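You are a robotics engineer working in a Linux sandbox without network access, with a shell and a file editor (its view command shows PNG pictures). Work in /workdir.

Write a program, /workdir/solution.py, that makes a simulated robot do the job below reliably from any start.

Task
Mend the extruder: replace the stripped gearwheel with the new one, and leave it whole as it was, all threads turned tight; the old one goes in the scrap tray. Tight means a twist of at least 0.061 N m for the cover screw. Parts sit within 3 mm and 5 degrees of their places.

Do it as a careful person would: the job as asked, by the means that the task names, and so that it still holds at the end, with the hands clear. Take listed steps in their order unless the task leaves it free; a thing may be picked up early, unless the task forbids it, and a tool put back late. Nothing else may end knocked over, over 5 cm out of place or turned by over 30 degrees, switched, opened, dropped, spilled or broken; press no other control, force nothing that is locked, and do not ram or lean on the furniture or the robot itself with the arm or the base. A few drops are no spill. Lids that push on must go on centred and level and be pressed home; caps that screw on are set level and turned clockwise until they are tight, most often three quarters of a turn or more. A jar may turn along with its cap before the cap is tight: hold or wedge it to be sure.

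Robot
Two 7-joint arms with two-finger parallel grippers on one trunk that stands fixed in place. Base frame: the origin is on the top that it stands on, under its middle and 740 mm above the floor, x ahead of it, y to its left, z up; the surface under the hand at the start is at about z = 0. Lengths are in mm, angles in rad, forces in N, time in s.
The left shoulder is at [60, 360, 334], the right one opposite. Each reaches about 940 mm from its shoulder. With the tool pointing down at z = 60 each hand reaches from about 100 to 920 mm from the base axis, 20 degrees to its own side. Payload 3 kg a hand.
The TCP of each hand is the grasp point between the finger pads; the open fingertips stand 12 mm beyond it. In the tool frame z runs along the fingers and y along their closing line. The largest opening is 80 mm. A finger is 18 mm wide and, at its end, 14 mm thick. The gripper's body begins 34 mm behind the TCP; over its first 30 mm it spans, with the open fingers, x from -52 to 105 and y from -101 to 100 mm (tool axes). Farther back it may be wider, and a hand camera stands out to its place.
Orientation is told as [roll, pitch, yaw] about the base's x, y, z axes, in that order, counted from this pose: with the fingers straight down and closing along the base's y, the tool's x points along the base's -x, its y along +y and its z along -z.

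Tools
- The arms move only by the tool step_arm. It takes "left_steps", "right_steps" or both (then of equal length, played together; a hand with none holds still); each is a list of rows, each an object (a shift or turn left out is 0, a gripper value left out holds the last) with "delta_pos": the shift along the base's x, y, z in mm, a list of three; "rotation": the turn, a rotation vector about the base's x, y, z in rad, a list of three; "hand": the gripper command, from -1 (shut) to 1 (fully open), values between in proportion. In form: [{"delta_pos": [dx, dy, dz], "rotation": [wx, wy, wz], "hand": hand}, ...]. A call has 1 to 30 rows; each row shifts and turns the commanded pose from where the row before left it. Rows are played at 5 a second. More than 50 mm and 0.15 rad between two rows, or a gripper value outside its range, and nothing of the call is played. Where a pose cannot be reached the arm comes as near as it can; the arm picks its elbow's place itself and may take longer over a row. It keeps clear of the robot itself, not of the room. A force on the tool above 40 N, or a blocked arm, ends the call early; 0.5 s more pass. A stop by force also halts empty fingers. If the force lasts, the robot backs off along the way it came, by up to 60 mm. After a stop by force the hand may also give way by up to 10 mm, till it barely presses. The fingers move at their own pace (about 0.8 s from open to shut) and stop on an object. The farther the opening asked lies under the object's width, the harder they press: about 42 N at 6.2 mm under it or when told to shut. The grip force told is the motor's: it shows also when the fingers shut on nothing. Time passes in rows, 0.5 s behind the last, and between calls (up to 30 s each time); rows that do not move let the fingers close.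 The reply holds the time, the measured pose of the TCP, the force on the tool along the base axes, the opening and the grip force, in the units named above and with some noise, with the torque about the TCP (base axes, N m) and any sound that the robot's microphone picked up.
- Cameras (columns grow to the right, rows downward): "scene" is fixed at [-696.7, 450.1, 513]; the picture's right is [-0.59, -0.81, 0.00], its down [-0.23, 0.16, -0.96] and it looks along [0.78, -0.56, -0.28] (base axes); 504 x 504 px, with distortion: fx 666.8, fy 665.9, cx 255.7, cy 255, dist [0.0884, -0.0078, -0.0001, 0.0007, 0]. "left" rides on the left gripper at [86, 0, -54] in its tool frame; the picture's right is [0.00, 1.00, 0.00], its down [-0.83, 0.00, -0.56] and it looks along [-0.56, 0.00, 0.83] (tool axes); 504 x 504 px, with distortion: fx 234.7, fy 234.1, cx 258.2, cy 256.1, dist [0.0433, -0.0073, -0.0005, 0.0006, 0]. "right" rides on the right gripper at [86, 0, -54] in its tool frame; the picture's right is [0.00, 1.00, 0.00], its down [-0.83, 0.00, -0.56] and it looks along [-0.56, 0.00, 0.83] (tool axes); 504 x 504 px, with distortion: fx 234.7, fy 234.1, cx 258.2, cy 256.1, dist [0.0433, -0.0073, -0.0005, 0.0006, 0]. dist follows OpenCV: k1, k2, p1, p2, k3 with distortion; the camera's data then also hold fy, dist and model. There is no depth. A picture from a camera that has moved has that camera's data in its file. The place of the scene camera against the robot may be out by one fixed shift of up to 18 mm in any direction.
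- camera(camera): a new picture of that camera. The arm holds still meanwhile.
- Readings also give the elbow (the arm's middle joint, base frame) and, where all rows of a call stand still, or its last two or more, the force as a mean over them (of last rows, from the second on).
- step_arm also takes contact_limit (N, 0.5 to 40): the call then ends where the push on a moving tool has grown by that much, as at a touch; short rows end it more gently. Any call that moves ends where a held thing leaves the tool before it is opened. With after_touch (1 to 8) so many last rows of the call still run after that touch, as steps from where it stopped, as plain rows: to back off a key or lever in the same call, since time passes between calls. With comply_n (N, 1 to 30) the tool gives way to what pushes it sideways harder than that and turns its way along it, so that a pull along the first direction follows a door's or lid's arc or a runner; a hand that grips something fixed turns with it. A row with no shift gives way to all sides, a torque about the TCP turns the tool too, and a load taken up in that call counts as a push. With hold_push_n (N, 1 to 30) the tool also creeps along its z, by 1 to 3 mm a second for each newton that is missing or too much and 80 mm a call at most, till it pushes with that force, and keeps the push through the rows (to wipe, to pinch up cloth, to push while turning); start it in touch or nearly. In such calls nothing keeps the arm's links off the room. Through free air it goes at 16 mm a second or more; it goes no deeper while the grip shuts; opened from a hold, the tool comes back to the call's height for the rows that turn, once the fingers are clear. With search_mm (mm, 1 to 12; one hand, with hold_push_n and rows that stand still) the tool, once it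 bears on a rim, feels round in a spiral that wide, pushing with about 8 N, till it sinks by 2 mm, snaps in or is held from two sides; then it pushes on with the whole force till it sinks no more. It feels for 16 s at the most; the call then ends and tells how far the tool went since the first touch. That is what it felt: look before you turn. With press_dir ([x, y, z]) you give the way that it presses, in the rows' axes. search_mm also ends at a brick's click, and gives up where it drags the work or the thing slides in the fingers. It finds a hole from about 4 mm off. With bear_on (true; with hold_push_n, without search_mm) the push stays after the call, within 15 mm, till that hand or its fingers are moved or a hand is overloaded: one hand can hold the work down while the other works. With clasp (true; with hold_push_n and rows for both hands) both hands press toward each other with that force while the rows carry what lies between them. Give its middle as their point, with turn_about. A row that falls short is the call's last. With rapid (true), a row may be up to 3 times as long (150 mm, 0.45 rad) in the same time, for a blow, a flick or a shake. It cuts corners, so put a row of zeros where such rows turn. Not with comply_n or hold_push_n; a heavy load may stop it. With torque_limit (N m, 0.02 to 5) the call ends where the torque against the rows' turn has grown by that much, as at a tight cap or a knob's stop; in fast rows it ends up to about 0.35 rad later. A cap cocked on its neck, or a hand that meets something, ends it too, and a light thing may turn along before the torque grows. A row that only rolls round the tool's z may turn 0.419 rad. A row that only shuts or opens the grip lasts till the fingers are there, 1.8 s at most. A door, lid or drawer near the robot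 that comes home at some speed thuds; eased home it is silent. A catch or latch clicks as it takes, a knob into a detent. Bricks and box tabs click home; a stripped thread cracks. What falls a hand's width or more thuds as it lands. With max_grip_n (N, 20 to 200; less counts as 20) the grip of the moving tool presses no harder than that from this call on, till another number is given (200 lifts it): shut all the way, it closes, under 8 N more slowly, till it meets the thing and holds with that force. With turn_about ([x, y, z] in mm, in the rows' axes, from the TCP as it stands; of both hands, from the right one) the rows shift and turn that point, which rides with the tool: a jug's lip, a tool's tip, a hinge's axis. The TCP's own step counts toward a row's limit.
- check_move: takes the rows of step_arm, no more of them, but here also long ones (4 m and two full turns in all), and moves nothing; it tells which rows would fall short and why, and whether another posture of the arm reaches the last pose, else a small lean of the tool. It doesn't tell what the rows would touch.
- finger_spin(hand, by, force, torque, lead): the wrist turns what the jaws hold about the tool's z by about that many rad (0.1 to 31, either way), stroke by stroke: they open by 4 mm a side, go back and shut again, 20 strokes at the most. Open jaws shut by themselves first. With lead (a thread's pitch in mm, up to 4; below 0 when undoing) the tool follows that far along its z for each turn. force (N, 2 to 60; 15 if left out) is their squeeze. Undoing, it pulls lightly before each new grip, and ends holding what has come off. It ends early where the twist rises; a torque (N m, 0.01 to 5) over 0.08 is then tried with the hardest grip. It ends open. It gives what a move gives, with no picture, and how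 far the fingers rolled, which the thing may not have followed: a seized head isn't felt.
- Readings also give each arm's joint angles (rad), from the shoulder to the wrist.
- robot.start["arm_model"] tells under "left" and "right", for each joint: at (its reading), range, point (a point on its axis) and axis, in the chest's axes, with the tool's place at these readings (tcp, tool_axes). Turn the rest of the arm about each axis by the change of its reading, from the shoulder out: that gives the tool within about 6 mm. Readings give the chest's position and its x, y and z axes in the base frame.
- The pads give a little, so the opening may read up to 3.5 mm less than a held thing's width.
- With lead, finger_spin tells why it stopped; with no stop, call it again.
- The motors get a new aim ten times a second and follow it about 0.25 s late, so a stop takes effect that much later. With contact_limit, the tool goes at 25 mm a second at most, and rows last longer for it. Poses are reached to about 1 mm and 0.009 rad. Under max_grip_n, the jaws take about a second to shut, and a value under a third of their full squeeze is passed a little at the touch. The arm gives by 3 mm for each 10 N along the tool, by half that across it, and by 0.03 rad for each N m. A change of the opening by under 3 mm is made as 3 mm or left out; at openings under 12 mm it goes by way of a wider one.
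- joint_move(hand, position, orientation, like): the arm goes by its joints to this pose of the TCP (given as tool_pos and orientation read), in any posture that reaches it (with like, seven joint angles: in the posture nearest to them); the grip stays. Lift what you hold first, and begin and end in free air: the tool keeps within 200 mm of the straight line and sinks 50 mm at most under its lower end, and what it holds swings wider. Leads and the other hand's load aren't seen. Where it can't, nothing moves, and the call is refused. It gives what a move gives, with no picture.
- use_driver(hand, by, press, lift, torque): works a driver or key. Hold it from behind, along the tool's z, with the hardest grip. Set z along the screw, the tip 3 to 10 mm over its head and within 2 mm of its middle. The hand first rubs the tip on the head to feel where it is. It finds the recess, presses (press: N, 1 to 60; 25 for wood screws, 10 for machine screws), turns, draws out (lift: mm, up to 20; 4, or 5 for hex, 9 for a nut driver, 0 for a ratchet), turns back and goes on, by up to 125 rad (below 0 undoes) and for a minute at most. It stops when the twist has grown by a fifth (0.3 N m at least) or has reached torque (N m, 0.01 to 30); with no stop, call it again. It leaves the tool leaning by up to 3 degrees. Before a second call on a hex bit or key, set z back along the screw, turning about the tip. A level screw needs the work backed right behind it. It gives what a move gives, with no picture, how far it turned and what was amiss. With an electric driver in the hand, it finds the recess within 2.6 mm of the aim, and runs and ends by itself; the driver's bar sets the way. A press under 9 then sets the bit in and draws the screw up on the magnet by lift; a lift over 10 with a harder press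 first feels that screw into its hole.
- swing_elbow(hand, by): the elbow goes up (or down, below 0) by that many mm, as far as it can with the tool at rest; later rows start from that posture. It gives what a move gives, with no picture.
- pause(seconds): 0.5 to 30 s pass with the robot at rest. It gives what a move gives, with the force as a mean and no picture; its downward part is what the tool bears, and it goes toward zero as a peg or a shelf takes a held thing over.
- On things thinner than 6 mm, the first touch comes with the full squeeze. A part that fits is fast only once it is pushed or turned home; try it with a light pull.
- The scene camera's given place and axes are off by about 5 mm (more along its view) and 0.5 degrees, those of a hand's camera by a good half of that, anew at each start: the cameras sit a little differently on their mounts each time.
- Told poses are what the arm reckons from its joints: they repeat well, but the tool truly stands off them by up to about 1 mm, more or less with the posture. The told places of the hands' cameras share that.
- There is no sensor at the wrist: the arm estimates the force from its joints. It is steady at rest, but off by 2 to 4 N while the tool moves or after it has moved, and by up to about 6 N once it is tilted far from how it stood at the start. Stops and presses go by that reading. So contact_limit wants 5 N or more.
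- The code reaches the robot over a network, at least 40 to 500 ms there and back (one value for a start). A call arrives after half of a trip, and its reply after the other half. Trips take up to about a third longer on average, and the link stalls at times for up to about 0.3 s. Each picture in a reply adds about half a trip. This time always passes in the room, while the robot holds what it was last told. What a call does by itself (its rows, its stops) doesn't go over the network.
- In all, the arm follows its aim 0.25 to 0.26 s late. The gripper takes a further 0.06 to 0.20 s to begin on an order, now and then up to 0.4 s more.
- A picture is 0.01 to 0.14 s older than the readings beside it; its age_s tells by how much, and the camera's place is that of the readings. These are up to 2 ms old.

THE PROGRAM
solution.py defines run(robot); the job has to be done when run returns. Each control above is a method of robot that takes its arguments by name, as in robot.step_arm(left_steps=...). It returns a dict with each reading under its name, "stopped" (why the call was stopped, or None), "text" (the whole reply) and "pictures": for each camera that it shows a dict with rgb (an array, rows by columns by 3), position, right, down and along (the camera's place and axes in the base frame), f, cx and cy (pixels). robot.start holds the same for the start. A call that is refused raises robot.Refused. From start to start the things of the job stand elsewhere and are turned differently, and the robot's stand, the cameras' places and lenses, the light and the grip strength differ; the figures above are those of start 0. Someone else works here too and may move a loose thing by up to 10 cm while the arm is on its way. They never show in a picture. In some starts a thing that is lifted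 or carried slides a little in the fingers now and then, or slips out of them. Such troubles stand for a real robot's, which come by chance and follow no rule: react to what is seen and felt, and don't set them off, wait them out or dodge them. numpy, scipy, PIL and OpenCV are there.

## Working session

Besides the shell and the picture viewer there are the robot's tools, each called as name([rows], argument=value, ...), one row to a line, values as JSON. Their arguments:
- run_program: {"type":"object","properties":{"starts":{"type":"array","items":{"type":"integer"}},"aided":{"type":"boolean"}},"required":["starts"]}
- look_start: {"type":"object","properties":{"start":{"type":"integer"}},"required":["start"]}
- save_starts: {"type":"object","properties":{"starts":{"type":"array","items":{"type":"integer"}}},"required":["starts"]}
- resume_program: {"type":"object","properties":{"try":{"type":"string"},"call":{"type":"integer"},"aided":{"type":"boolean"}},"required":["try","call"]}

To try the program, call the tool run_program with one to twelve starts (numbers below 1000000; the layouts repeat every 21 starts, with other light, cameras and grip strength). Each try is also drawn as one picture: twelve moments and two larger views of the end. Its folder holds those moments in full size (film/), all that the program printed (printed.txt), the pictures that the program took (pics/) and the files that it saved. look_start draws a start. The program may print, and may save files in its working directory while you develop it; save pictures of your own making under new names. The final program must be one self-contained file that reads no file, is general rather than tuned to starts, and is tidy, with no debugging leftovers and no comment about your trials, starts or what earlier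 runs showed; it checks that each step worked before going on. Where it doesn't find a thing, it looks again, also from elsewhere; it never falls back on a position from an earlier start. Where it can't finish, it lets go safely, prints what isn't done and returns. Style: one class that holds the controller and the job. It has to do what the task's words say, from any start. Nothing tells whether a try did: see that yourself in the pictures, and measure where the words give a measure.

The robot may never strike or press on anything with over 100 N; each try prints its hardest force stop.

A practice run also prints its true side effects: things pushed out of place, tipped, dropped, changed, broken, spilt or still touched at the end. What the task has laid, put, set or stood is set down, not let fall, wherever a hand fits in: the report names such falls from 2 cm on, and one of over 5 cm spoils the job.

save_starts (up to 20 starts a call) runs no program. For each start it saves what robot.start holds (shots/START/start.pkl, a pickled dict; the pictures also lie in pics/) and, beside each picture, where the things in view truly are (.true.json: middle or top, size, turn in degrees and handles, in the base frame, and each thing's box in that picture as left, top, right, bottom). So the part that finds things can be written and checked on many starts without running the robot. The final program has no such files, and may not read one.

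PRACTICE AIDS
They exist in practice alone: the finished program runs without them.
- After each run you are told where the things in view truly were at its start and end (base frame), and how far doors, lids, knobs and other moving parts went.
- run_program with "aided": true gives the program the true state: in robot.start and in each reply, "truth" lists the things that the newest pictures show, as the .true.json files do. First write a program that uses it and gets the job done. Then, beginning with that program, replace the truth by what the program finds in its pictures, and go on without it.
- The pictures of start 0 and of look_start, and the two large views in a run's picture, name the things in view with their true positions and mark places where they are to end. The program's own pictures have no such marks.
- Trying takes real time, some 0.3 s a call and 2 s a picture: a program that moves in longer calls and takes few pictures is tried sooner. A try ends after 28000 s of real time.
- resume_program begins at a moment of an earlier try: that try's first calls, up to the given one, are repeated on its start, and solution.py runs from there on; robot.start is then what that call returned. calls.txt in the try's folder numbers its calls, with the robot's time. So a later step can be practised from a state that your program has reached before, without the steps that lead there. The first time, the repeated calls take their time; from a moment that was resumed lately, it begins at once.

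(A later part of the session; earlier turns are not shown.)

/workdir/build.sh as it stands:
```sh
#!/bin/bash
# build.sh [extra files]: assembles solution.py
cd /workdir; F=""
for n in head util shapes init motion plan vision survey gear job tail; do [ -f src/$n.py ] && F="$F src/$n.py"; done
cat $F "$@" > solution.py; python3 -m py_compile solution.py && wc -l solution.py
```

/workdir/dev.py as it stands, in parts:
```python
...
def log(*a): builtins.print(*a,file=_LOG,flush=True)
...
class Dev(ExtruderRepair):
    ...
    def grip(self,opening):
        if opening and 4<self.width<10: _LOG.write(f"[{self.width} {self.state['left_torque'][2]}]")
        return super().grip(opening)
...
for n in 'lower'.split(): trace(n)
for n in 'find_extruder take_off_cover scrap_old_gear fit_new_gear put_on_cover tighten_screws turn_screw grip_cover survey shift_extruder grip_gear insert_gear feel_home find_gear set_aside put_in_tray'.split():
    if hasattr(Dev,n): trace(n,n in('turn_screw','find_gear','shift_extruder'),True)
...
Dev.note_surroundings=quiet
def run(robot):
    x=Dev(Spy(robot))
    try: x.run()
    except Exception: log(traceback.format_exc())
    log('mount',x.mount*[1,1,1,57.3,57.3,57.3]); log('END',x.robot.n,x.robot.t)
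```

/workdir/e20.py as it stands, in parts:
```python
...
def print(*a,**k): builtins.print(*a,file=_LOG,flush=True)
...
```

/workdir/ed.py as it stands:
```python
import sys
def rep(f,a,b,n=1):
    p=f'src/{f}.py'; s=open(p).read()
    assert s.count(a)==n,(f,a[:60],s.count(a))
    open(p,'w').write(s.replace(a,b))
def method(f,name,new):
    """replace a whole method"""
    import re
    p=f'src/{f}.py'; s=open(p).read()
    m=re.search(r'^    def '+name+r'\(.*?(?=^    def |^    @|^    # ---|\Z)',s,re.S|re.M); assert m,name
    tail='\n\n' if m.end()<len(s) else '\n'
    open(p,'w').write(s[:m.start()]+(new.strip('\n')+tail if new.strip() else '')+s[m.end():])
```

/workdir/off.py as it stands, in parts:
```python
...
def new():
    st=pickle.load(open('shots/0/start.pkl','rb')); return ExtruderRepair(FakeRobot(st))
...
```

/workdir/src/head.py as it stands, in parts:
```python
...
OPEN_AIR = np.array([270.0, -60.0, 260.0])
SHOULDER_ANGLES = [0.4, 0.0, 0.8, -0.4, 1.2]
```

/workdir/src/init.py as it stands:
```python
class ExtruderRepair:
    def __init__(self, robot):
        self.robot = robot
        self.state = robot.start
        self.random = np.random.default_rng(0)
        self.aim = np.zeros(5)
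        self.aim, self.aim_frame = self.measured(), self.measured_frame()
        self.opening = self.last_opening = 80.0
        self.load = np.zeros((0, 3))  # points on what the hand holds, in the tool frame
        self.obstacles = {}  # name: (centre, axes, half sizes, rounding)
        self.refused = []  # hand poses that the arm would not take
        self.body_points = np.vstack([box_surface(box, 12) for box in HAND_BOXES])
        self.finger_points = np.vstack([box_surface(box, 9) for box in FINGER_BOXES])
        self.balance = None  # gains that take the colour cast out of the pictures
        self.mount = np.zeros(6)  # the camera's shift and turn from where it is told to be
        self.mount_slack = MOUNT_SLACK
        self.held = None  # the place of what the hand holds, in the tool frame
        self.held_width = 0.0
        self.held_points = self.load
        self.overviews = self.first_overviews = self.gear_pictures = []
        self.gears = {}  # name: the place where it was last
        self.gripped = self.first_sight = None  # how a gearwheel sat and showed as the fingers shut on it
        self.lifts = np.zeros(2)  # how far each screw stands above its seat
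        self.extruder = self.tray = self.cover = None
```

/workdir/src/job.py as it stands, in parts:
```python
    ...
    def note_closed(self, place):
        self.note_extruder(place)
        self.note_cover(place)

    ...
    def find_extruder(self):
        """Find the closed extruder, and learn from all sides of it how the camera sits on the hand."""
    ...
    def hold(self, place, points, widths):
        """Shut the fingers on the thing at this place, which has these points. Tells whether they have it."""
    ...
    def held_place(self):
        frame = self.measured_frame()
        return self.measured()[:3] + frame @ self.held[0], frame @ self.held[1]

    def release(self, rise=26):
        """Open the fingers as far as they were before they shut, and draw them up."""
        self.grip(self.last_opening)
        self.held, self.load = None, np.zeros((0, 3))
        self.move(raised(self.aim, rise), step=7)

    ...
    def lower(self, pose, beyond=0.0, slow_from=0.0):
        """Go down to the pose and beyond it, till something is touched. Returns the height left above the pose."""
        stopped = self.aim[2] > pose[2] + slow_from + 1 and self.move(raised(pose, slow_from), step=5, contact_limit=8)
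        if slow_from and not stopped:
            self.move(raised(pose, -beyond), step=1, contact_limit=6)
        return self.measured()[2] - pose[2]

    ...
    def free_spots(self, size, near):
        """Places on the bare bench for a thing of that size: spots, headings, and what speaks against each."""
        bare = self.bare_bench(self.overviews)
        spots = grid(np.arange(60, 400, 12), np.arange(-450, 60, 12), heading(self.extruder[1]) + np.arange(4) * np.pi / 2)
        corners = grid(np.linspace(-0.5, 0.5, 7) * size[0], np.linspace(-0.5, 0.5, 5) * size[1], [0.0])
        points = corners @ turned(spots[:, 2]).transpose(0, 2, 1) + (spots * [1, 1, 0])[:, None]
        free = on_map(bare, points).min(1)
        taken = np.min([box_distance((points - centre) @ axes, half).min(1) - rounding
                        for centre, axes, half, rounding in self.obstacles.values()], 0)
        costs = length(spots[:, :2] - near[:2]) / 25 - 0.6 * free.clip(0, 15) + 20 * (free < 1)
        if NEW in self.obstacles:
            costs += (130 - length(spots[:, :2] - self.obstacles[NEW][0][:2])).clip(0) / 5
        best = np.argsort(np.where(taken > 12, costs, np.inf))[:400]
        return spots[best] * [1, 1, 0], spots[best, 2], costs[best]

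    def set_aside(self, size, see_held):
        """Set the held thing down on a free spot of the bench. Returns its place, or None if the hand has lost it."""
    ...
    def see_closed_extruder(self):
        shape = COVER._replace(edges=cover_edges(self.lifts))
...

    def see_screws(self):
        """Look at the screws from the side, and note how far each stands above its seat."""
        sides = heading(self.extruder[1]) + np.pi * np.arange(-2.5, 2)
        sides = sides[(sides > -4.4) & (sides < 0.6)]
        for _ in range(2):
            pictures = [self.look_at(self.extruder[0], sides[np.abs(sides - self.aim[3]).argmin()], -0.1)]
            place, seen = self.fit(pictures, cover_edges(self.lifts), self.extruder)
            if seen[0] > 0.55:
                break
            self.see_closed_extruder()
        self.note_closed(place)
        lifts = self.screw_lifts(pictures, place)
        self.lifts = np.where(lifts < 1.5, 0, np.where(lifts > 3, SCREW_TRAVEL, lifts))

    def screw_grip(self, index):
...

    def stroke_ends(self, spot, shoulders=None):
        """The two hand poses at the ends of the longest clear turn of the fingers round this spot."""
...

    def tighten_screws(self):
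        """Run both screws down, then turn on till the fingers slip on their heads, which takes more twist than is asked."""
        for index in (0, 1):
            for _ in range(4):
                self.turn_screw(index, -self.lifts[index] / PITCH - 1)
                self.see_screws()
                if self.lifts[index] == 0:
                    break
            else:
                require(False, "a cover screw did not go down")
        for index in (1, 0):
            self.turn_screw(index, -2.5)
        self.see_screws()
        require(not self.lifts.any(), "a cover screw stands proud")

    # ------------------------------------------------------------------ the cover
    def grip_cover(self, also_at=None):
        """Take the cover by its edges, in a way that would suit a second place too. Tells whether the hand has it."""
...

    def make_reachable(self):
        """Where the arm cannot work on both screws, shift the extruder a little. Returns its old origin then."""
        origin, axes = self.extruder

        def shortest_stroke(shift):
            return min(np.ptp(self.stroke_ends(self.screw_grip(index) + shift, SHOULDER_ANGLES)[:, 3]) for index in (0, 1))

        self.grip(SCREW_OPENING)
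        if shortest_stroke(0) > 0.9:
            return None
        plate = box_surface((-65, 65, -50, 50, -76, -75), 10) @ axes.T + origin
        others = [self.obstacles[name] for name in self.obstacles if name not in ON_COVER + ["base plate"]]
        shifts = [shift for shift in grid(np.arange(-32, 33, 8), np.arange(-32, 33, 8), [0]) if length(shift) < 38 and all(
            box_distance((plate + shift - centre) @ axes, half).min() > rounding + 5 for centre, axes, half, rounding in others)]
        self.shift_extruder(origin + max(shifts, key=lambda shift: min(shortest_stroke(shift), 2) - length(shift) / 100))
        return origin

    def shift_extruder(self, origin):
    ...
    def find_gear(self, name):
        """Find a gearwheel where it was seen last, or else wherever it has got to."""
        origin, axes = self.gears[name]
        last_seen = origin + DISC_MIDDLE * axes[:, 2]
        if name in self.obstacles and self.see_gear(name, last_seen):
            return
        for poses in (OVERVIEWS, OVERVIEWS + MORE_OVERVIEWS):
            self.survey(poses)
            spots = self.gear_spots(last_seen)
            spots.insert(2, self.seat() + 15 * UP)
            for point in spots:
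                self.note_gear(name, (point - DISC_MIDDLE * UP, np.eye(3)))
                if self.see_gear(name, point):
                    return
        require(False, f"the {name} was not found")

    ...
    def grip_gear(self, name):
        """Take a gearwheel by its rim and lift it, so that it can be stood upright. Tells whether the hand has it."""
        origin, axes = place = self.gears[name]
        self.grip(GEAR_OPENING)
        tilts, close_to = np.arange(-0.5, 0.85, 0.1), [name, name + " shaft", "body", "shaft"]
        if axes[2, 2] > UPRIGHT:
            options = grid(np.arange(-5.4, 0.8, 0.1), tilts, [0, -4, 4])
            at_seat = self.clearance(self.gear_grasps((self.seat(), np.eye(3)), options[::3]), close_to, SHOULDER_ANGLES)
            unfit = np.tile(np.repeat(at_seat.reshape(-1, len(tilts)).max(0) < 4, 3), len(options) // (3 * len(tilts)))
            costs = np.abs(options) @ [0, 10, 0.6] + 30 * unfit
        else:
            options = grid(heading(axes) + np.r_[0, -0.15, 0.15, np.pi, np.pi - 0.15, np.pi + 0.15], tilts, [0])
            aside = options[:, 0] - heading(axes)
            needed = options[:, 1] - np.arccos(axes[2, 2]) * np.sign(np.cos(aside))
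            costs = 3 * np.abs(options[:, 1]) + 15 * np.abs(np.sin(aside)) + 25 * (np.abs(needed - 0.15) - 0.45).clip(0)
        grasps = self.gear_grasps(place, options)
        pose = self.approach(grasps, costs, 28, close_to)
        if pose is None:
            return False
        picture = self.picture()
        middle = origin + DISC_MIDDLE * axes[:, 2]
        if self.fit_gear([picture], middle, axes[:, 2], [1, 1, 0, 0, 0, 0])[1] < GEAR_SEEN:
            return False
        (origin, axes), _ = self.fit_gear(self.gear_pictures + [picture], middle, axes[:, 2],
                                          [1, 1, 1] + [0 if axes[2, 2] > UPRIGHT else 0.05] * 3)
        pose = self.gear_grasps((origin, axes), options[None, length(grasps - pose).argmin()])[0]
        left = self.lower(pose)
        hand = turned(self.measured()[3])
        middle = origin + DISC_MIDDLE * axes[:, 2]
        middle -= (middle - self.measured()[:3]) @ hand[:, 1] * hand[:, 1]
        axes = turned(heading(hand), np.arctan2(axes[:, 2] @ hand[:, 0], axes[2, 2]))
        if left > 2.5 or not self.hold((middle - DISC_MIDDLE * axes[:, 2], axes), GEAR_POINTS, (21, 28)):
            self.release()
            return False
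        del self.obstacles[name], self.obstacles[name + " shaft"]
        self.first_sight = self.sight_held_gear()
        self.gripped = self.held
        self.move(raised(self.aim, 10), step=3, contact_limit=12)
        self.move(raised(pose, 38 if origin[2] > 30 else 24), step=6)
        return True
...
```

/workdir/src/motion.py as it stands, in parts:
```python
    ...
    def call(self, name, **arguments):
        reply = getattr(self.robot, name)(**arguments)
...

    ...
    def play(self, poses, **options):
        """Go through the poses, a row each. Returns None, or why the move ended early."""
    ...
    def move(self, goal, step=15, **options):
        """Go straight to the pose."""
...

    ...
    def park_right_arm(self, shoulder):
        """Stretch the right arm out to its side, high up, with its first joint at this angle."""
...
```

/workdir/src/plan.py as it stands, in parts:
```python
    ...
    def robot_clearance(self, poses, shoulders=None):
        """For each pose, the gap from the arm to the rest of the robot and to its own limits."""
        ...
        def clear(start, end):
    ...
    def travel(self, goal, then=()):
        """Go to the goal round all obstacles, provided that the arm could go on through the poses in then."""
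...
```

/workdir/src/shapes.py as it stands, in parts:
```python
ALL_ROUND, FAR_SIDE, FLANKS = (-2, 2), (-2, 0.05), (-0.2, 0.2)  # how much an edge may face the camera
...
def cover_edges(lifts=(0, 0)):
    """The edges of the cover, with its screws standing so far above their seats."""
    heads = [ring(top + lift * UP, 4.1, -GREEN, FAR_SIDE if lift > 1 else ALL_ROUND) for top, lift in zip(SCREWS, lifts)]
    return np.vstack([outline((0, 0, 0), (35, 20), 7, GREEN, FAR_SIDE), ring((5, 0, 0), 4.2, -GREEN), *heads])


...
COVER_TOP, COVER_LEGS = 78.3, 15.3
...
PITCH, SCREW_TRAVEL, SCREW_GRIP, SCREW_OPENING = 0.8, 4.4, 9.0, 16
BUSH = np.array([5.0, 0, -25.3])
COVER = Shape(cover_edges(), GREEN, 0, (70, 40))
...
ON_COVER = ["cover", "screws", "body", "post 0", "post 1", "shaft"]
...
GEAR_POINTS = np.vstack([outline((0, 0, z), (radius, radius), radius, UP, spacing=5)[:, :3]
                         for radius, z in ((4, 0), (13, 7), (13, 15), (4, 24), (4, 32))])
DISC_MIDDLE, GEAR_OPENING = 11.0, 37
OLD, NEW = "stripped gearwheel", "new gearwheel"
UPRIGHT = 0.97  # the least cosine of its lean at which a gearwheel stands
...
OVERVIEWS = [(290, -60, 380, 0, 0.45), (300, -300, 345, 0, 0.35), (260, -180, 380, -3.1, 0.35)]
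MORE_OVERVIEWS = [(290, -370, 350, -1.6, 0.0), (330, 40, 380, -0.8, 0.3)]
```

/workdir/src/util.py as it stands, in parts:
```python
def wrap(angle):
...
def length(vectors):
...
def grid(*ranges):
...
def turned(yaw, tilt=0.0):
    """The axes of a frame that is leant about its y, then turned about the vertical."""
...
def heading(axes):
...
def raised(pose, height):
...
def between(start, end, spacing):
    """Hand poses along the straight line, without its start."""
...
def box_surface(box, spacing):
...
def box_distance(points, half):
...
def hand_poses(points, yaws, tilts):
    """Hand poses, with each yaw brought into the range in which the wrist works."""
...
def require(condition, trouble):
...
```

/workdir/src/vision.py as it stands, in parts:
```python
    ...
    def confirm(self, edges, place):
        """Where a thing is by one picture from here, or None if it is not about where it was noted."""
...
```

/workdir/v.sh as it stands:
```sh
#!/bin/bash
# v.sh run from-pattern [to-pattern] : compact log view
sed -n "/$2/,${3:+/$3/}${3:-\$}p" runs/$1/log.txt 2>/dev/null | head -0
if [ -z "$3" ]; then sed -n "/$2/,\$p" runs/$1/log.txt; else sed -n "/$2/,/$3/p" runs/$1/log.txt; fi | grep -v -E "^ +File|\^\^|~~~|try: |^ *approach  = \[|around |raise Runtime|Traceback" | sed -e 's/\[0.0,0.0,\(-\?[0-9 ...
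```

```bash
cd /workdir && cat > e22.py <<'E'
from ed import *
method('job','make_reachable','''
    def make_reachable(self):
        """Where the arm cannot work on both screws, shift the extruder a little, clear of the things round it."""
        origin, axes = self.extruder
        yaws = np.arange(-4.8, 0.4, 0.2)

        def room(shift):
            return min(np.median(self.robot_clearance(hand_poses(np.tile(self.screw_grip(index) + shift, (len(yaws), 1)), yaws, 0),
                                                      SHOULDER_ANGLES)) for index in (0, 1))

        if room(0) < 15:
            plate = box_surface((-65, 65, -50, 50, -76, -75), 10) @ axes.T + origin
            others = [self.obstacles[name] for name in self.obstacles if name not in ON_COVER + ["base plate"]]
            shifts = [shift for shift in grid(np.arange(-36, 37, 4), np.arange(-36, 37, 4), [0]) if length(shift) < 40 and all(
                box_distance((plate + shift - centre) @ axes, half).min() > rounding + 4 for centre, axes, half, rounding in others)]
            self.shift_extruder((origin + max(shifts, key=room, default=0), axes))
''')
method('job','shift_extruder','''
    def shift_extruder(self, place):
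        """Carry the closed extruder by its cover, just above the bench, till it stands at this place."""
        for _ in range(3):
            off, turn = place[0] - self.extruder[0], wrap(heading(place[1]) - heading(self.extruder[1]))
            if length(off) < 2.5 and abs(turn) < 0.07 or length(off) > 48:
                return
            if self.grip_cover(place):
                pose = np.r_[place[0] + turned(turn) @ (self.aim[:3] - self.cover[0]), self.aim[3] + turn, self.aim[4]]
                self.play([*between(self.aim, raised(self.aim, 7), 2), *between(raised(self.aim, 7), raised(pose, 7), 4)])
                self.move(np.r_[self.aim[:2], pose[2], self.aim[3:]], step=1)
                origin, axes = self.held_place()
                self.note_closed((np.r_[origin[:2], COVER_TOP], turned(heading(axes))))
                self.release()
            self.see_closed_extruder()
''')
method('job','turn_screw','''
    def hover_over_screw(self, index, way):
        """Go to just above a screw. Returns the ends of a stroke that undoes it, or, with a way of -1, does it up."""
        self.grip(SCREW_OPENING)
        for _ in range(14):
            first, last = self.stroke_ends(self.screw_grip(index))[::way]
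            require(abs(last[3] - first[3]) > 0.3, "there is no room to turn a cover screw")
            if not self.travel(raised(first, 22), [first, last]):
                continue
            place = self.confirm(cover_edges(self.lifts), self.extruder)
            if place is None:
                self.see_closed_extruder()
                if length(self.screw_grip(index) - first[:3]) > 3 or not self.travel(raised(first, 22)):
                    continue
            self.note_closed(place or self.extruder)
            first[:3] = last[:3] = self.screw_grip(index)
            return first, last
        require(False, "a cover screw is out of reach")

    def turn_screw(self, index, turns):
        """Turn a screw with the fingers, stroke by stroke; turns above zero undo it.

        Tells whether, having been done up, it then stood a test of its twist.
        """
        first, last = self.hover_over_screw(index, 1 if turns > 0 else -1)
        strokes = int(np.ceil(2 * np.pi * turns / (last[3] - first[3])))
        last[3] = first[3] + 2 * np.pi * turns / strokes
        heights = self.lifts[index] + PITCH * turns * np.arange(strokes + 1) / strokes
        plan = [(start, end, {}) for start, end in zip(heights.clip(0, SCREW_TRAVEL), heights[1:].clip(0, SCREW_TRAVEL + 1))]
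        why = None
        if turns < 0 and self.lifts[index] < SEATED:
            plan += [(0, 0, {"torque_limit": TEST_TWIST})] * 3
        self.move(raised(first, 14), step=5)
        if self.lower(raised(first, heights[0])) < 2:
            for start, end, test in plan:
                self.move(raised(first, start), step=52)
                if not 4.5 < self.grip(0) < 10:
                    break
                why = self.move(raised(last, end), step=26 if test else 52, **test)
                self.grip(SCREW_OPENING)
                self.lifts[index] = min(end, SCREW_TRAVEL)
                if why:
                    break
        self.release(first[2] + 22 - self.aim[2])
        return "torque" in (why or "")
''')
rep('job','''        self.lifts = np.where(lifts < 1.5, 0, np.where(lifts > 3, SCREW_TRAVEL, lifts))''','''        self.lifts = np.where(lifts > 3.3, SCREW_TRAVEL, lifts.clip(0))''')
method('job','tighten_screws','''
    def tighten_screws(self):
        """Run both screws down, then turn on till the fingers slip on their heads, and test the twist."""
        for index in (0, 1):
            for _ in range(4):
                self.turn_screw(index, -self.lifts[index] / PITCH - 1)
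                self.see_screws()
                if self.lifts[index] < SEATED:
                    break
            else:
                require(False, "a cover screw did not go down")
        tight = [any(self.turn_screw(index, -self.lifts[index] / PITCH - 1) for _ in range(3)) for index in (1, 0)]
        self.see_screws()
        require(all(tight) and self.lifts.max() < SEATED, "a cover screw could not be shown to be tight")
''')
rep('shapes','''BUSH = np.array''','''SEATED = 1.2  # the most by which a screw that is down may seem to stand above its seat
TEST_TWIST = 0.12  # N m: twice what is asked, since the arm tells a twist only roughly
BUSH = np.array''')
rep('shapes','FAR_SIDE if lift > 1 else ALL_ROUND','FAR_SIDE if lift > SEATED else ALL_ROUND')
rep('job','for poses in (OVERVIEWS, OVERVIEWS + MORE_OVERVIEWS):','for poses in [OVERVIEWS, OVERVIEWS + MORE_OVERVIEWS] * 2:')
rep('job','''        self.grip(GEAR_OPENING)
        tilts, close_to''','''        self.grip(GEAR_OPENING if axes[2, 2] > UPRIGHT else GEAR_OPENING + 6)
        tilts, close_to''')
rep('job','''            options = grid(heading(axes) + np.r_[0, -0.15, 0.15, np.pi, np.pi - 0.15, np.pi + 0.15], tilts, [0])
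            aside = options[:, 0] - heading(axes)
            needed = options[:, 1] - np.arccos(axes[2, 2]) * np.sign(np.cos(aside))
            costs = 3 * np.abs(options[:, 1]) + 15 * np.abs(np.sin(aside)) + 25 * (np.abs(needed - 0.15) - 0.45).clip(0)
''','''            options = grid(heading(axes) + np.arange(40) * np.pi / 20, tilts, [0])
            aside = options[:, 0] - heading(axes)
            needed = options[:, 1] - np.arccos(axes[2, 2]) * np.sign(np.cos(aside))
            costs = (3 * np.abs(options[:, 1]) + 15 * np.abs(np.sin(aside))
                     + np.where(np.abs(np.sin(aside)) < 0.35, 25 * (np.abs(needed - 0.15) - 0.45).clip(0), 60))
''')
rep('job','''        axes = turned(heading(hand), np.arctan2(axes[:, 2] @ hand[:, 0], axes[2, 2]))
        if left > 2.5 or not self.hold((middle - DISC_MIDDLE * axes[:, 2], axes), GEAR_POINTS, (21, 28)):''','''        if abs(axes[:, 2] @ hand[:, 1]) < 0.35:  # the fingers set it square
            axes = turned(heading(hand), np.arctan2(axes[:, 2] @ hand[:, 0], axes[2, 2]))
        if left > 2.5 or not self.hold((middle - DISC_MIDDLE * axes[:, 2], axes), GEAR_POINTS, (18, 35)):''')
rep('job','''        if NEW in self.obstacles:
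            costs += (130 - length(spots[:, :2] - self.obstacles[NEW][0][:2])).clip(0) / 5
''','''        for name, wanted in ((NEW, 130), ("leaflet", 90), ("red driver socket", 110), ("blue driver socket", 110)):
            if name in self.obstacles:
                centre, axes, half, _ = self.obstacles[name]
                costs += (wanted - box_distance((spots * [1, 1, 0] - centre) @ axes, half)).clip(0) / 5
''')
method('job','run','''
    # ------------------------------------------------------------------ the job

    def prepare(self):
        lift = (450 - self.state["right_tool_pos"][2]) / 6
        self.call("step_arm", right_steps=[{"delta_pos": [0, 0, lift]}] * 6)
        self.move(np.r_[self.aim[:2], 380, self.aim[3:]])
        require(any(self.park_right_arm(angle) for angle in SHOULDER_ANGLES), "the right arm could not be parked")
        self.find_extruder()
        self.home = self.extruder
        self.make_reachable()

    def withdraw(self):
        """Set down whatever is still in the hand, and take the hand clear."""
        if self.held is not None:
            with contextlib.suppress(RuntimeError):
                self.set_aside((70, 60), lambda: None)
        if self.held is not None:
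            self.lower(raised(self.aim, -self.aim[2]))
            self.release()
        if not self.travel(np.r_[OPEN_AIR, self.aim[3], 0]):
            self.move(raised(self.aim, 40), contact_limit=10)

    def run(self):
        steps = [("finding the extruder", self.prepare), ("taking off the cover", self.take_off_cover),
                 ("scrapping the stripped gearwheel", self.scrap_old_gear), ("fitting the new gearwheel", self.fit_new_gear),
                 ("putting on the cover", self.put_on_cover), ("tightening the screws", self.tighten_screws),
                 ("setting the extruder back in its place", lambda: self.shift_extruder(self.home))]
        try:
            while steps:
                steps[0][1]()
                steps.pop(0)
            print("The extruder is mended.")
        except (RuntimeError, self.robot.Refused) as trouble:
            print(f"Stopped, as {trouble}. Not done: {', '.join(name for name, _ in steps)}.")
        finally:
            self.withdraw()
''')
rep('head','import re\n','import contextlib\nimport re\n')
rep('init','self.extruder = self.tray = self.cover = None','self.extruder = self.home = self.tray = self.cover = None')
open('src/tail.py','w').write('\n\ndef run(robot):\n    ExtruderRepair(robot).run()\n')
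E
python3 e22.py && sed -i 's/^def log(\*a).*/&\nprint=log/' dev.py && sed -i "s/for n in 'find_extruder take_off_cover/for n in 'withdraw find_extruder take_off_cover/" dev.py && ./build.sh dev.py && grep -h "torque" runs/029_start1/log.txt | head -2 | cut -c1-260; cat > e21.py <<'E'
exec(open('off.py').read())
x=new(); yaws=np.arange(-4.8,0.4,0.2)
def room(p): return min(np.median(x.robot_clearance(hand_poses(np.tile([p[0],p[1]+d,92.3],(len(yaws),1)),yaws,0),SHOULDER_ANGLES)) for d in (-27,27))
for p in [(253,-305),(253,-155),(203,-155),(253,-205),(253,-405),(253,-389),(253,-375),(273,-375),(265,-377),(269,-377),(273,-377),(277,-377),(283,-395)]: print(p,round(room(p),1))
E
python3 e21.py
```

```text
1528 solution.py
    ! call 59 t=91.8 step_arm {'stopped': 'stopped in row 2 (left hand): the torque grew by the amount asked; the commanded pose is now the measured one'} [253.1, -128.2, 91.8] [1.0, 1.5, 0.5]
    ! call 64 t=97.2 step_arm {'stopped': 'stopped in row 4 (left hand): the torque grew by the amount asked; the commanded pose is now the measured one'} [253.0, -128.3, 91.9] [0.3, 0.8, -0.8]
(253, -305) 18.9
(253, -155) 73.4
(203, -155) 45.7
(253, -205) 51.9
(253, -405) -10.0
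(253, -389) 5.5
(253, -375) 13.4
(273, -375) 13.9
(265, -377) 14.1
(269, -377) 13.1
(273, -377) 12.0
(277, -377) 10.9
(283, -395) -8.0
```

```bash
cd /workdir && sed -i 's/if room(0) < 15:/if room(0) < 10:/' src/job.py && ./build.sh dev.py
```

```text
1528 solution.py
```

run_program(starts=[2,13,9,17], aided=true)

```text
start 2: the program ran to its end; ended at 910 s after 624 calls; force stops 0; side effects: none; picture: runs/030_start2/film.png
truly, at the start (base frame, mm): gearwheel middle [339.0, -247.0, 16.0], turned 176.0 degrees; extruder cover middle [253.0, -405.0, 70.0], turned -90.0 degrees; cover screw middle [253.0, -378.0, 75.0], turned -90.0 degrees; cover screw middle [253.0, -432.0, 75.0], turned -90.0 degrees; stripped gearwheel middle [253.0, -410.0, 62.0], turned -90.0 degrees; scrap top [248.0, -255.0, 4.0], turned -90.0 degrees; extruder leaflet middle [475.0, -424.0, 133.0], turned -92.0 degrees; red hex driver middle [204.0, -612.0, 78.0], turned -70.0 degrees; extruder body middle [253.0, -405.0, 37.0], turned -90.0 degrees; blue hex driver middle [363.0, -110.0, 83.0], turned -90.0 degrees; print head leaflet middle [532.0, 135.0, 133.0], turned -90.0 degrees; tool stand middle [157.0, -580.0, 23.0], turned -70.0 degrees; scrap tray middle [248.0, -255.0, 13.0], turned -90.0 degrees; front cowl middle [346.0, 5.0, 15.0], turned -90.0 degrees; purple knob middle [225.0, -751.0, 10.0], turned -75.0 degrees
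truly, at the end (base frame, mm): gearwheel middle [253.0, -409.0, 62.0], turned 115.0 degrees; extruder cover middle [253.0, -404.0, 70.0], turned -90.0 degrees; cover screw middle [253.0, -377.0, 75.0], turned 12.0 degrees; cover screw middle [253.0, -431.0, 75.0], turned -72.0 degrees; stripped gearwheel middle [249.0, -255.0, 20.0], turned 116.0 degrees; scrap top [248.0, -255.0, 4.0], turned -90.0 degrees; fan grille middle [258.0, -95.0, 16.0], turned -90.0 degrees; scrap tray middle [248.0, -255.0, 13.0], turned -90.0 degrees; print head board middle [308.0, 135.0, 26.0], turned -90.0 degrees; print head leaflet middle [532.0, 135.0, 133.0], turned -90.0 degrees; extruder body middle [253.0, -404.0, 37.0], turned -90.0 degrees
truly, parts that move: brown mailer left inner wall turns from 90 (shut) to 0 (open) degrees: 0 at the start, 0 to 0 on the way, 0 at the end

start 13: the program ran to its end; ended at 756 s after 450 calls; force stops 0; side effects: none; picture: runs/030_start13/film.png
truly, at the start (base frame, mm): gearwheel middle [247.0, -417.0, 20.0], turned 91.0 degrees; extruder cover middle [253.0, -205.0, 70.0], turned -90.0 degrees; cover screw middle [253.0, -178.0, 75.0], turned -90.0 degrees; cover screw middle [253.0, -232.0, 75.0], turned -90.0 degrees; stripped gearwheel middle [253.0, -210.0, 62.0], turned -90.0 degrees; scrap top [248.0, -55.0, 4.0], turned -90.0 degrees; red hex driver middle [301.0, -419.0, 78.0], turned -93.0 degrees; brown mailer left lid wing middle [276.0, -652.0, 2.0], turned to 0.0 degrees (shut 90.0, open 0.0); purple knob middle [225.0, -551.0, 10.0], turned -75.0 degrees; extruder leaflet middle [505.0, -207.0, 133.0], turned -85.0 degrees; blue hex driver middle [363.0, 90.0, 83.0], turned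 -90.0 degrees; mailer leaflet middle [554.0, -760.0, 133.0], turned -90.0 degrees; brown mailer left back ear middle [184.0, -638.0, 2.0], turned to 0.0 degrees (shut 90.0, open 0.0); brown mailer tuck flap middle [360.0, -760.0, 2.0], turned to -0.0 degrees (shut 90.0, open 0.0); tool stand middle [269.0, -372.0, 23.0], turned -93.0 degrees; brown mailer lid middle [275.0, -760.0, 2.0], turned to -0.0 degrees (shut 90.0, open 0.0)
truly, at the end (base frame, mm): gearwheel middle [254.0, -208.0, 62.0], turned -144.0 degrees; extruder cover middle [254.0, -203.0, 70.0], turned -91.0 degrees; cover screw middle [255.0, -176.0, 75.0], turned 85.0 degrees; cover screw middle [254.0, -230.0, 75.0], turned -141.0 degrees; stripped gearwheel middle [248.0, -54.0, 20.0], turned 115.0 degrees; scrap top [248.0, -55.0, 4.0], turned -90.0 degrees; blue hex driver middle [363.0, 90.0, 83.0], turned -90.0 degrees; scrap tray middle [248.0, -55.0, 13.0], turned -90.0 degrees; extruder body middle [254.0, -203.0, 37.0], turned -91.0 degrees; fan grille middle [258.0, 105.0, 16.0], turned -90.0 degrees; extruder leaflet middle [505.0, -207.0, 133.0], turned -85.0 degrees; red hex driver middle [301.0, -419.0, 78.0], turned -93.0 degrees; tool stand middle [269.0, -372.0, 23.0], turned -93.0 degrees
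truly, parts that move: brown mailer left lid wing turns from 90 (shut) to 0 (open) degrees: 0 at the start, 0 to 0 on the way, 0 at the end; brown mailer left back ear turns from 90 (shut) to 0 (open) degrees: 0 at the start, 0 to 0 on the way, 0 at the end; brown mailer tuck flap turns from 90 (shut) to 0 (open) degrees: -0 at the start, -0 to -0 on the way, -0 at the end; brown mailer lid turns from 90 (shut) to 0 (open) degrees: -0 at the start, -0 to -0 on the way, -0 at the end; light switch rocker turns from -7 (shut) to 7 (open) degrees: 7 at the start, 7 to 7 on the way, 7 at the end; brown mailer left inner wall turns from 90 (shut) to 0 (open) degrees: 0 at the start, 0 to 0 on the way, 0 at the end; brown mailer left wall top turns from 90 (shut) to 0 (open) degrees: 0 at the start, 0 to 0 on the way, 0 at the end; brown mailer back wall turns from 90 (shut) to 0 (open) degrees: -0 at the start, -0 to -0 on the way, -0 at the end

start 9: the program ran to its end; ended at 777 s after 475 calls; force stops 0; side effects: none; picture: runs/030_start9/film.png
truly, at the start (base frame, mm): gearwheel middle [282.0, -164.0, 16.0], turned -180.0 degrees; extruder cover middle [203.0, -155.0, 70.0], turned -90.0 degrees; cover screw middle [203.0, -128.0, 75.0], turned -90.0 degrees; cover screw middle [203.0, -182.0, 75.0], turned -90.0 degrees; stripped gearwheel middle [203.0, -160.0, 62.0], turned -90.0 degrees; scrap top [198.0, -5.0, 4.0], turned -90.0 degrees; red hex driver middle [229.0, -364.0, 78.0], turned -85.0 degrees; extruder leaflet middle [421.0, -198.0, 133.0], turned -90.0 degrees; mailer leaflet middle [504.0, -710.0, 133.0], turned -90.0 degrees; blue hex driver middle [313.0, 140.0, 83.0], turned -90.0 degrees; tool stand middle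 [192.0, -321.0, 23.0], turned -85.0 degrees; brown mailer left lid wing middle [226.0, -602.0, 2.0], turned to 0.0 degrees (shut 90.0, open 0.0); brown mailer tuck flap middle [310.0, -710.0, 2.0], turned to -0.0 degrees (shut 90.0, open 0.0)
truly, at the end (base frame, mm): gearwheel middle [201.0, -161.0, 62.0], turned 88.0 degrees; extruder cover middle [201.0, -156.0, 70.0], turned -91.0 degrees; cover screw middle [202.0, -129.0, 75.0], turned 145.0 degrees; cover screw middle [201.0, -183.0, 75.0], turned -140.0 degrees; stripped gearwheel middle [198.0, -6.0, 20.0], turned -68.0 degrees; scrap top [198.0, -5.0, 4.0], turned -90.0 degrees; extruder leaflet middle [421.0, -198.0, 133.0], turned -90.0 degrees; extruder body middle [201.0, -156.0, 37.0], turned -91.0 degrees; scrap tray middle [198.0, -5.0, 13.0], turned -90.0 degrees; fan grille middle [208.0, 155.0, 16.0], turned -90.0 degrees; red hex driver middle [229.0, -364.0, 78.0], turned -85.0 degrees; tool stand middle [192.0, -321.0, 23.0], turned -85.0 degrees; brown mailer right inner wall middle [45.0, -902.0, 2.0], turned to 0.0 degrees (shut 90.0, open 0.0); brown mailer right wall top middle [45.0, -870.0, 2.0], turned to 0.0 degrees (shut 90.0, open 0.0); blue pulley middle [175.0, -918.0, 10.0], turned -90.0 degrees; brown mailer right outer wall middle [45.0, -837.0, 2.0], turned to 0.0 degrees (shut 90.0, open 0.0)
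truly, parts that move: brown mailer left lid wing turns from 90 (shut) to 0 (open) degrees: 0 at the start, 0 to 0 on the way, 0 at the end; brown mailer tuck flap turns from 90 (shut) to 0 (open) degrees: -0 at the start, -0 to -0 on the way, -0 at the end; brown mailer left inner wall turns from 90 (shut) to 0 (open) degrees: 0 at the start, 0 to 0 on the way, 0 at the end; brown mailer left wall top turns from 90 (shut) to 0 (open) degrees: 0 at the start, 0 to 0 on the way, 0 at the end; brown mailer left outer wall turns from 90 (shut) to 0 (open) degrees: 0 at the start, 0 to 0 on the way, 0 at the end; brown mailer left back ear turns from 90 (shut) to 0 (open) degrees: 0 at the start, 0 to 0 on the way, 0 at the end; brown mailer right inner wall turns from 90 (shut) to 0 (open) degrees: 0 at the start, 0 to 0 on the way, 0 at the end; brown mailer right wall top turns from 90 (shut) to 0 (open) degrees: 0 at the start, 0 to 0 on the way, 0 at the end

start 17: the program ran to its end; ended at 878 s after 540 calls; force stops 0; side effects: none; picture: runs/030_start17/film.png
truly, at the start (base frame, mm): gearwheel middle [210.0, -315.0, 26.0], turned -82.0 degrees; extruder cover middle [253.0, -205.0, 70.0], turned -90.0 degrees; cover screw middle [253.0, -178.0, 75.0], turned -90.0 degrees; cover screw middle [253.0, -232.0, 75.0], turned -90.0 degrees; scrap top [248.0, -55.0, 4.0], turned -90.0 degrees; blue hex driver middle [363.0, 90.0, 83.0], turned -90.0 degrees; extruder leaflet middle [458.0, -232.0, 133.0], turned -94.0 degrees; red hex driver middle [226.0, -426.0, 78.0], turned -120.0 degrees; scrap tray middle [248.0, -55.0, 13.0], turned -90.0 degrees; purple knob middle [225.0, -551.0, 10.0], turned -75.0 degrees; extruder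 body middle [253.0, -205.0, 37.0], turned -90.0 degrees; mailer leaflet middle [554.0, -760.0, 133.0], turned -90.0 degrees; tool stand middle [220.0, -369.0, 23.0], turned -120.0 degrees; brown mailer left lid wing middle [276.0, -652.0, 2.0], turned to 0.0 degrees (shut 90.0, open 0.0); fan grille middle [258.0, 105.0, 16.0], turned -90.0 degrees; front cowl middle [345.0, 205.0, 15.0], turned -90.0 degrees
truly, at the end (base frame, mm): gearwheel middle [254.0, -209.0, 62.0], turned -124.0 degrees; extruder cover middle [253.0, -204.0, 70.0], turned -90.0 degrees; cover screw middle [253.0, -177.0, 75.0], turned 138.0 degrees; cover screw middle [253.0, -231.0, 75.0], turned -86.0 degrees; stripped gearwheel middle [249.0, -56.0, 20.0], turned 114.0 degrees; scrap top [248.0, -55.0, 4.0], turned -90.0 degrees; blue hex driver middle [363.0, 90.0, 83.0], turned -90.0 degrees; scrap tray middle [248.0, -55.0, 13.0], turned -90.0 degrees; extruder body middle [253.0, -204.0, 37.0], turned -90.0 degrees; fan grille middle [258.0, 105.0, 16.0], turned -90.0 degrees; extruder leaflet middle [458.0, -232.0, 133.0], turned -94.0 degrees; cowl screw middle [253.0, 179.0, 17.0], turned -90.0 degrees; front cowl middle [345.0, 205.0, 15.0], turned -90.0 degrees; red hex driver middle [226.0, -426.0, 78.0], turned -120.0 degrees; tool stand middle [220.0, -369.0, 23.0], turned -120.0 degrees
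truly, parts that move: brown mailer left lid wing turns from 90 (shut) to 0 (open) degrees: 0 at the start, 0 to 0 on the way, 0 at the end; brown mailer left inner wall turns from 90 (shut) to 0 (open) degrees: 0 at the start, 0 to 0 on the way, 0 at the end; brown mailer left back ear turns from 90 (shut) to 0 (open) degrees: 0 at the start, 0 to 0 on the way, 0 at the end; brown mailer left wall top turns from 90 (shut) to 0 (open) degrees: 0 at the start, 0 to 0 on the way, 0 at the end; brown mailer left outer wall turns from 90 (shut) to 0 (open) degrees: 0 at the start, 0 to 0 on the way, 0 at the end; brown mailer right inner wall turns from 90 (shut) to 0 (open) degrees: 0 at the start, 0 to 0 on the way, 0 at the end; brown mailer right outer wall turns from 90 (shut) to 0 (open) degrees: 0 at the start, 0 to 0 on the way, 0 at the end; brown mailer right front ear turns from 90 (shut) to 0 (open) degrees: -0 at the start, -0 to -0 on the way, -0 at the end
```

```bash
cd /workdir && cat > dg.py <<'E'
import sys,re,glob
for f in sorted(glob.glob(f'runs/{sys.argv[1]}*/log.txt')):
    out=[]
    for l in open(f):
        l=re.sub(r'\[\d\.\d -?\d\.\d+\]','',l).strip()
        if m:=re.match(r'> (\w+) call \d+ t=(\d+)\S* ?(.*)',l):
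            n=m[1]
            if n in('take_off_cover','scrap_old_gear','fit_new_gear','put_on_cover','tighten_screws','withdraw'): out.append(f'\n  {n}@{m[2]}')
            elif n=='turn_screw': out.append('ts'+m[3])
            elif n!='find_extruder': out.append(n.replace('_gear','').replace('_cover','C'))
        elif l.startswith('!'):
            if 'touch' in l: out.append('t'+re.findall(r', ([-\d.]+)\] \[',l)[-1])
            elif 'torque grew' in l: out.append('TQ')
            elif 'check_move' in l: out.append('ref')
            else: out.append('{'+l[l.find('{')+1:][:90]+'}')
        elif m:=re.match(r'fit +=.*\[([\d.,]+)\]\) *(cpu.*)?$',l):
            v=[float(u) for u in m[1].split(',')]
            if len(v)==1 and v[0]<0.6: out.append(f'weak{v[0]}')
        elif m:=re.match(r'fit_gear +=.*> ([-\d.]+)\)',l):
            if float(m[1])<1.55: out.append('g'+m[1])
        elif m:=re.match(r'screw_lifts += (.*)',l): out.append(m[1].replace('-0.0','0'))
        elif m:=re.match(r'(\w+) += (False|None)',l):
            if m[1]!='turn_screw': out.append(m[1]+'='+m[2])
        elif re.match(r'Stopped|The ex|\w*Error|END',l): out.append(l[:160])
    print(f[5:-8],' '.join(out))
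E
python3 dg.py 030
```

```text
030_start13 survey 
  take_off_cover@39 ts(0 7.10) [4.5,0.4] ts(1 6.60) weak0.45 [4.3,4.4] survey gripC set_aside t15.5 
  scrap_old_gear@269 find grip g1.52 g1.44 put_in_tray t23.9 find 
  fit_new_gear@322 find ref grip insert feel_home t73.9 t68.1 find 
  put_on_cover@391 gripC feel_home t77.1 t77.1 
  tighten_screws@426 ts(0 -6.50) [-0.1,4.4] ts(1 -6.50) [-0.1,0.1] ts(1 -1.12) TQ ts(0 -1.00) TQ [0.1,0.3] shift_extruder The extruder is mended. 
  withdraw@753 END 450 755.5
030_start17 survey 
  take_off_cover@38 ts(0 7.10) [4.0,0.3] ts(1 6.72) weak0.52 [4.1,4.4] survey gripC set_aside weak0.57 t15.3 
  scrap_old_gear@260 find grip g1.43 g1.25 put_in_tray t23.9 find 
  fit_new_gear@311 find g1.10 survey grip insert feel_home t73.1 t73.0 t73.1 t72.9 t73.0 t73.0 t72.8 t72.0 t72.1 t72.1 feel_home=False insert_gear=False set_aside t19.5 find grip g1.19 grip_gear=False find grip g1.44 insert feel_home t67.2 t67.0 find 
  put_on_cover@521 gripC feel_home t84.1 t81.2 
  tighten_screws@560 ts(0 -6.50) [0.1,4.4] ts(1 -6.50) [0.1,0] ts(1 -1.00) TQ ts(0 -1.12) TQ [0.2,0.1] shift_extruder gripC The extruder is mended. 
  withdraw@875 END 540 878.1
030_start2 survey survey shift_extruder gripC approach=None weak0.47 
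  take_off_cover@85 ts(0 7.10) ref ref ref ref [4.5,0.2] ts(1 6.85) weak0.53 [5.1,4.8] survey gripC ref ref approach=None weak0.33 weak0.21 set_aside t15.8 
  scrap_old_gear@349 find g1.49 grip g1.44 put_in_tray t25.5 find 
  fit_new_gear@404 find grip insert feel_home t74.0 t73.5 t74.0 t74.1 t67.0 t66.9 find 
  put_on_cover@484 gripC approach=None weak0.2 feel_home t84.4 t84.3 t84.3 t84.3 t84.4 t84.6 t84.6 t80.0 t80.0 
  tighten_screws@549 ts(0 -6.50) [0.3,4.0] ts(1 -6.50) [0.1,0] ts(1 -1.00) TQ ts(0 -1.12) weak0.53 TQ [0,0] shift_extruder gripC ref ref approach=None weak0.42 The extruder is mended. 
  withdraw@906 END 624 909.9
030_start9 survey 
  take_off_cover@37 ts(0 7.10) [4.6,0.5] ts(1 6.48) weak0.45 [4.3,4.6] survey gripC set_aside weak0.52 t15.3 
  scrap_old_gear@260 find g1.52 grip g1.45 put_in_tray t24.4 find 
  fit_new_gear@313 find grip insert feel_home t74.1 t67.7 find g1.47 
  put_on_cover@373 gripC feel_home t81.3 t76.8 
  tighten_screws@417 ts(0 -6.50) [0,4.5] ts(1 -6.50) [0.1,-0.2] ts(1 -1.00) TQ ts(0 -1.12) ts(0 -1.00) TQ [0.4,0.4] shift_extruder The extruder is mended. 
  withdraw@775 END 475 777.4
```

```bash
cd /workdir && W=150 ./v.sh 030_start17 '> fit_new_gear' '> put_on_cover' | sed -E 's/ (scr|cov|old|tra|drv)\[[^ ]*//g; s/step_arm.*touch"\}//' | grep -v -E "^(approach|brown|around|> surv|lower|hold)" | awk 'NR>12' | head -60
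```

```text
gear_spots = ([208.0,-316.0,11.0] [258.0,-334.0,11.0] [248.0,-52.0,11.0] [226.0,-410.0,11.0] [218.0,-188.0,11.0] [220.0,-220.0,11.0] [250.0,-246.0,11.
pic34 t=359.4 [215.2,-309.0,95.5,-2.4,-0.01] w=37.1
pic35 t=361.3 [209.7,-314.3,68.8,-2.4,-0.21] w=37.1
fit_gear = (<[208.4,-315.6,9.0] [0,0.9,26.9]> 1.83) cpu 6
> grip_gear t=361.3 
pic36 t=371.3 [210.1,-313.5,56.5,-2.6,-0.21] w=37.1
fit_gear = (<[208.1,-316.0,9.0] [0,0.9,26.9]> 1.89) 
fit_gear = (<[208.5,-315.5,9.3] [0,0.9,26.9]> 1.83) 
pic37 t=377.0 [209.9,-313.5,29.1,-2.6,-0.21] w=24.4 new[209,-315,26]y-82t2
fit_gear = (<[205.5,-316.8,8.9] [0,1.9,31.2]> 2.04) 
sight_held_gear = [-3.03,10.08,0.18] 
grip_gear = True cpu 4
> insert_gear t=380.6 
pic38 t=385.0 [254.6,-206.1,102.4,-1.58,-0.21] w=24.4 new[255,-207,99]y-25t2
fit = (<[253.7,-204.5,78.3] -90.4> [0.78]) 
pic39 t=385.0 [254.6,-206.1,102.4,-1.58,-0.21] w=24.4
fit_gear = (<[255.1,-212.0,81.9] [0,0.6,72.3]> 1.87) 
sight_held_gear = [-3.65,10.5,0.2] 
> feel_home t=386.8 
! t=390.6  [254.5, -206.3, 73.1] [-2.4, -0.2, 3.4]
! t=394.6  [255.1, -207.2, 73.0] [-2.6, 1.4, 1.8]
! t=398.4  [254.6, -206.0, 73.1] [-1.9, 1.4, 0.8]
! t=402.4  [254.8, -207.4, 72.9] [-1.9, 1.1, 2.9]
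! t=406.6  [254.3, -206.9, 73.0] [-0.6, 0.3, 1.4]
! t=410.8  [255.0, -207.5, 73.0] [-2.1, -0.9, 0.6]
! t=414.3  [254.5, -205.9, 72.8] [-2.7, 0.7, 2.7]
! t=416.6  [253.7, -206.7, 72.0] [-1.6, -0.5, 1.7]
! t=420.4  [254.9, -207.3, 72.1] [-2.1, 0, 2.1]
! t=422.6  [254.6, -207.6, 72.1] [-2.2, 0.6, 3.0]
feel_home = False 
insert_gear = False 
> set_aside t=425.3 
pic40 t=430.6 [146.6,-100.5,43.7,-3.15,-0.21] w=24.4 new[146,-101,40]y-114t6
fit_gear = (<[144.6,-100.4,23.6] [0,7.4,-178.9]> 2.04) 
sight_held_gear = [-1.41,9.7,0.34] 
! t=437.2  [150.3, -99.3, 19.5] [-1.7, 0.4, 1.9]
set_aside = <[148.4,-99.2,-0.1] [-0.1,-0.7,-180.0]> 
pic41 t=442.9 [233.0,-201.9,106.2,-3.2,0.19] w=37.4 new[148,-99,16]y-114t0
fit = (<[253.7,-204.6,78.3] -90.5> [0.68]) 
> find_gear t=442.9 (new gearwheel)
joint_move t=444.9 [0.796, -0.307, -2.361]
pic42 t=449.3 [118.5,-126.1,52.7,-2.4,0.59] w=37.4
pic43 t=454.6 [150.7,-97.5,69.6,-2.79,-0.21] w=37.4
fit_gear = (<[146.7,-99.4,0.3] [0,3.1,23.4]> 1.89) cpu 5
> grip_gear t=454.6 
pic44 t=468.9 [147.8,-98.7,49.3,-1.4,0.19] w=37.4
fit_gear = (<[147.1,-99.2,0.3] [0,3.1,23.4]> 1.19) 
grip_gear = False cpu 4
pic45 t=472.8 [259.7,-235.1,101.5,-1.4,0.39] w=37.4
fit = (<[253.9,-204.6,78.3] -90.2> [0.89]) 
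> find_gear t=472.8 (new gearwheel)
pic46 t=475.9 [163.1,-135.7,53.0,-1.2,0.59] w=37.4
pic47 t=477.9 [155.7,-117.5,65.6,-1.2,0.19] w=37.4
fit_gear = (<[147.6,-98.5,-0.5] [0,2.5,-69.6]> 1.96) cpu 5
> grip_gear t=477.9 
pic48 t=489.0 [148.1,-98.6,48.9,-1.4,0.19] w=37.4
fit_gear = (<[147.5,-98.8,-0.5] [0,2.5,-69.6]> 1.44) 
fit_gear = (<[147.6,-98.5,-0.2] [0,2.5,-69.6]> 1.78) 
pic49 t=494.1 [148.6,-99.2,21.1,-1.4,0.19] w=23.9 new[149,-99,16]y-114t1
fit_gear = (<[149.1,-99.1,0.1] [0,0.7,100.0]> 2.14) 
```

```bash
cd /workdir && W=170 ./v.sh 030_start2 '> fit_new_gear' '> tighten' | sed -E 's/ (scr|old|tra|drv)\[[^ ]*//g; s/step_arm.*touch"\}//' | grep -v -E "^(brown|around|> surv|lower|hold)" | awk 'NR>8' | head -60
```

```text
pic38 t=437.3 [338.5,-246.1,48.5,-0.09,0] w=36.9
fit_gear = (<[338.8,-246.4,-0.1] [0,1.7,-1.9]> 1.99) 
fit_gear = (<[338.0,-246.3,0.5] [0,1.7,-1.9]> 1.89) 
pic39 t=442.4 [338.6,-246.6,20.9,-0.09,0] w=23.6 new[339,-246,16]y176t0
fit_gear = (<[340.3,-246.4,-0.1] [0,1.0,174.8]> 2.04) 
sight_held_gear = [-1.56,9.95,-0.02] 
grip_gear = True cpu 6
> insert_gear t=446.1 
pic40 t=450.1 [257.4,-380.6,104.4,-1.17,-0.02] w=23.5 new[258,-381,99]y114t1
fit = (<[257.5,-376.1,78.3] -89.5> [0.72]) 
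pic41 t=450.1 [257.4,-380.6,104.4,-1.17,-0.02] w=23.5
fit_gear = (<[258.8,-383.0,83.0] [0,2.7,112.7]> 2.19) 
sight_held_gear = [-1.99,10.5,-0.02] 
> feel_home t=451.7 
! t=455.9  [258.5, -381.9, 74.0] [1.9, 0.1, 1.1]
! t=459.6  [257.5, -380.9, 73.5] [-0.1, 1.4, 0.3]
! t=463.4  [257.7, -382.8, 74.0] [0.1, -0.2, 0.3]
! t=467.3  [257.3, -382.8, 74.1] [1.6, 0, -0.2]
! t=472.5  [257.1, -380.6, 67.0] [0.4, 1.1, -2.0]
! t=474.5  [257.2, -380.8, 66.9] [0.5, 1.2, -1.8]
feel_home = True 
insert_gear = True 
pic42 t=478.6 [263.2,-384.9,110.1,-0.99,0] w=37.4 new[257,-381,62]y115t0
fit = (<[257.2,-375.9,78.3] -89.4> [0.62]) 
> find_gear t=478.6 (new gearwheel)
pic43 t=482.6 [295.2,-364.6,99.3,0.41,0.61] w=37.4
pic44 t=484.9 [266.6,-376.6,116.1,0.41,0] w=37.4
fit_gear = (<[258.7,-381.0,45.9] [0,1.3,171.3]> 1.60) cpu 5
> put_on_cover t=484.9 
pic45 t=491.7 [276.6,-367.9,106.7,0.41,0.2] w=37.4
fit = (<[257.8,-376.0,78.3] -89.6> [0.79]) 
pic46 t=494.7 [152.3,-189.5,70.6,0.41,0.2] w=37.4
fit = (<[132.7,-198.8,15.3] 1.3> [0.86]) 
> grip_cover t=494.7 
approach = None 
pic47 t=502.8 [132.2,-198.9,40.9,-1.54,0] w=80.0
fit = (<[132.5,-200.3,15.3] 1.1> [0.71]) 
grip_cover = True 
pic48 t=513.8 [257.8,-376.4,106.4,-3.11,0] w=69.4 cov[260,-376,99]y-88t0
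fit = (<[259.7,-376.2,107.6] [0.6,-0.5,-88.8]> [0.2]) 
> feel_home t=515.0 
! t=518.8  [257.7, -377.0, 84.4] [0.4, 0.7, -1.2]
! t=522.6  [257.2, -376.5, 84.3] [0.2, 0.8, -1.5]
! t=526.3  [258.0, -376.8, 84.3] [1.4, 1.4, -2.1]
! t=530.0  [257.6, -376.3, 84.3] [0.3, 0.9, -1.4]
! t=533.8  [256.8, -375.8, 84.4] [-0.6, 0.2, -2.3]
! t=537.3  [258.8, -376.1, 84.6] [1.4, 0.7, -1.6]
! t=541.1  [257.7, -375.7, 84.6] [0.7, 2.0, -2.0]
! t=545.4  [255.8, -376.4, 80.0] [0.8, 1.5, -1.5]
! t=547.4  [255.8, -376.3, 80.0] [0.9, 1.5, -1.7]
feel_home = True 
> tighten_screws t=549.8 
```

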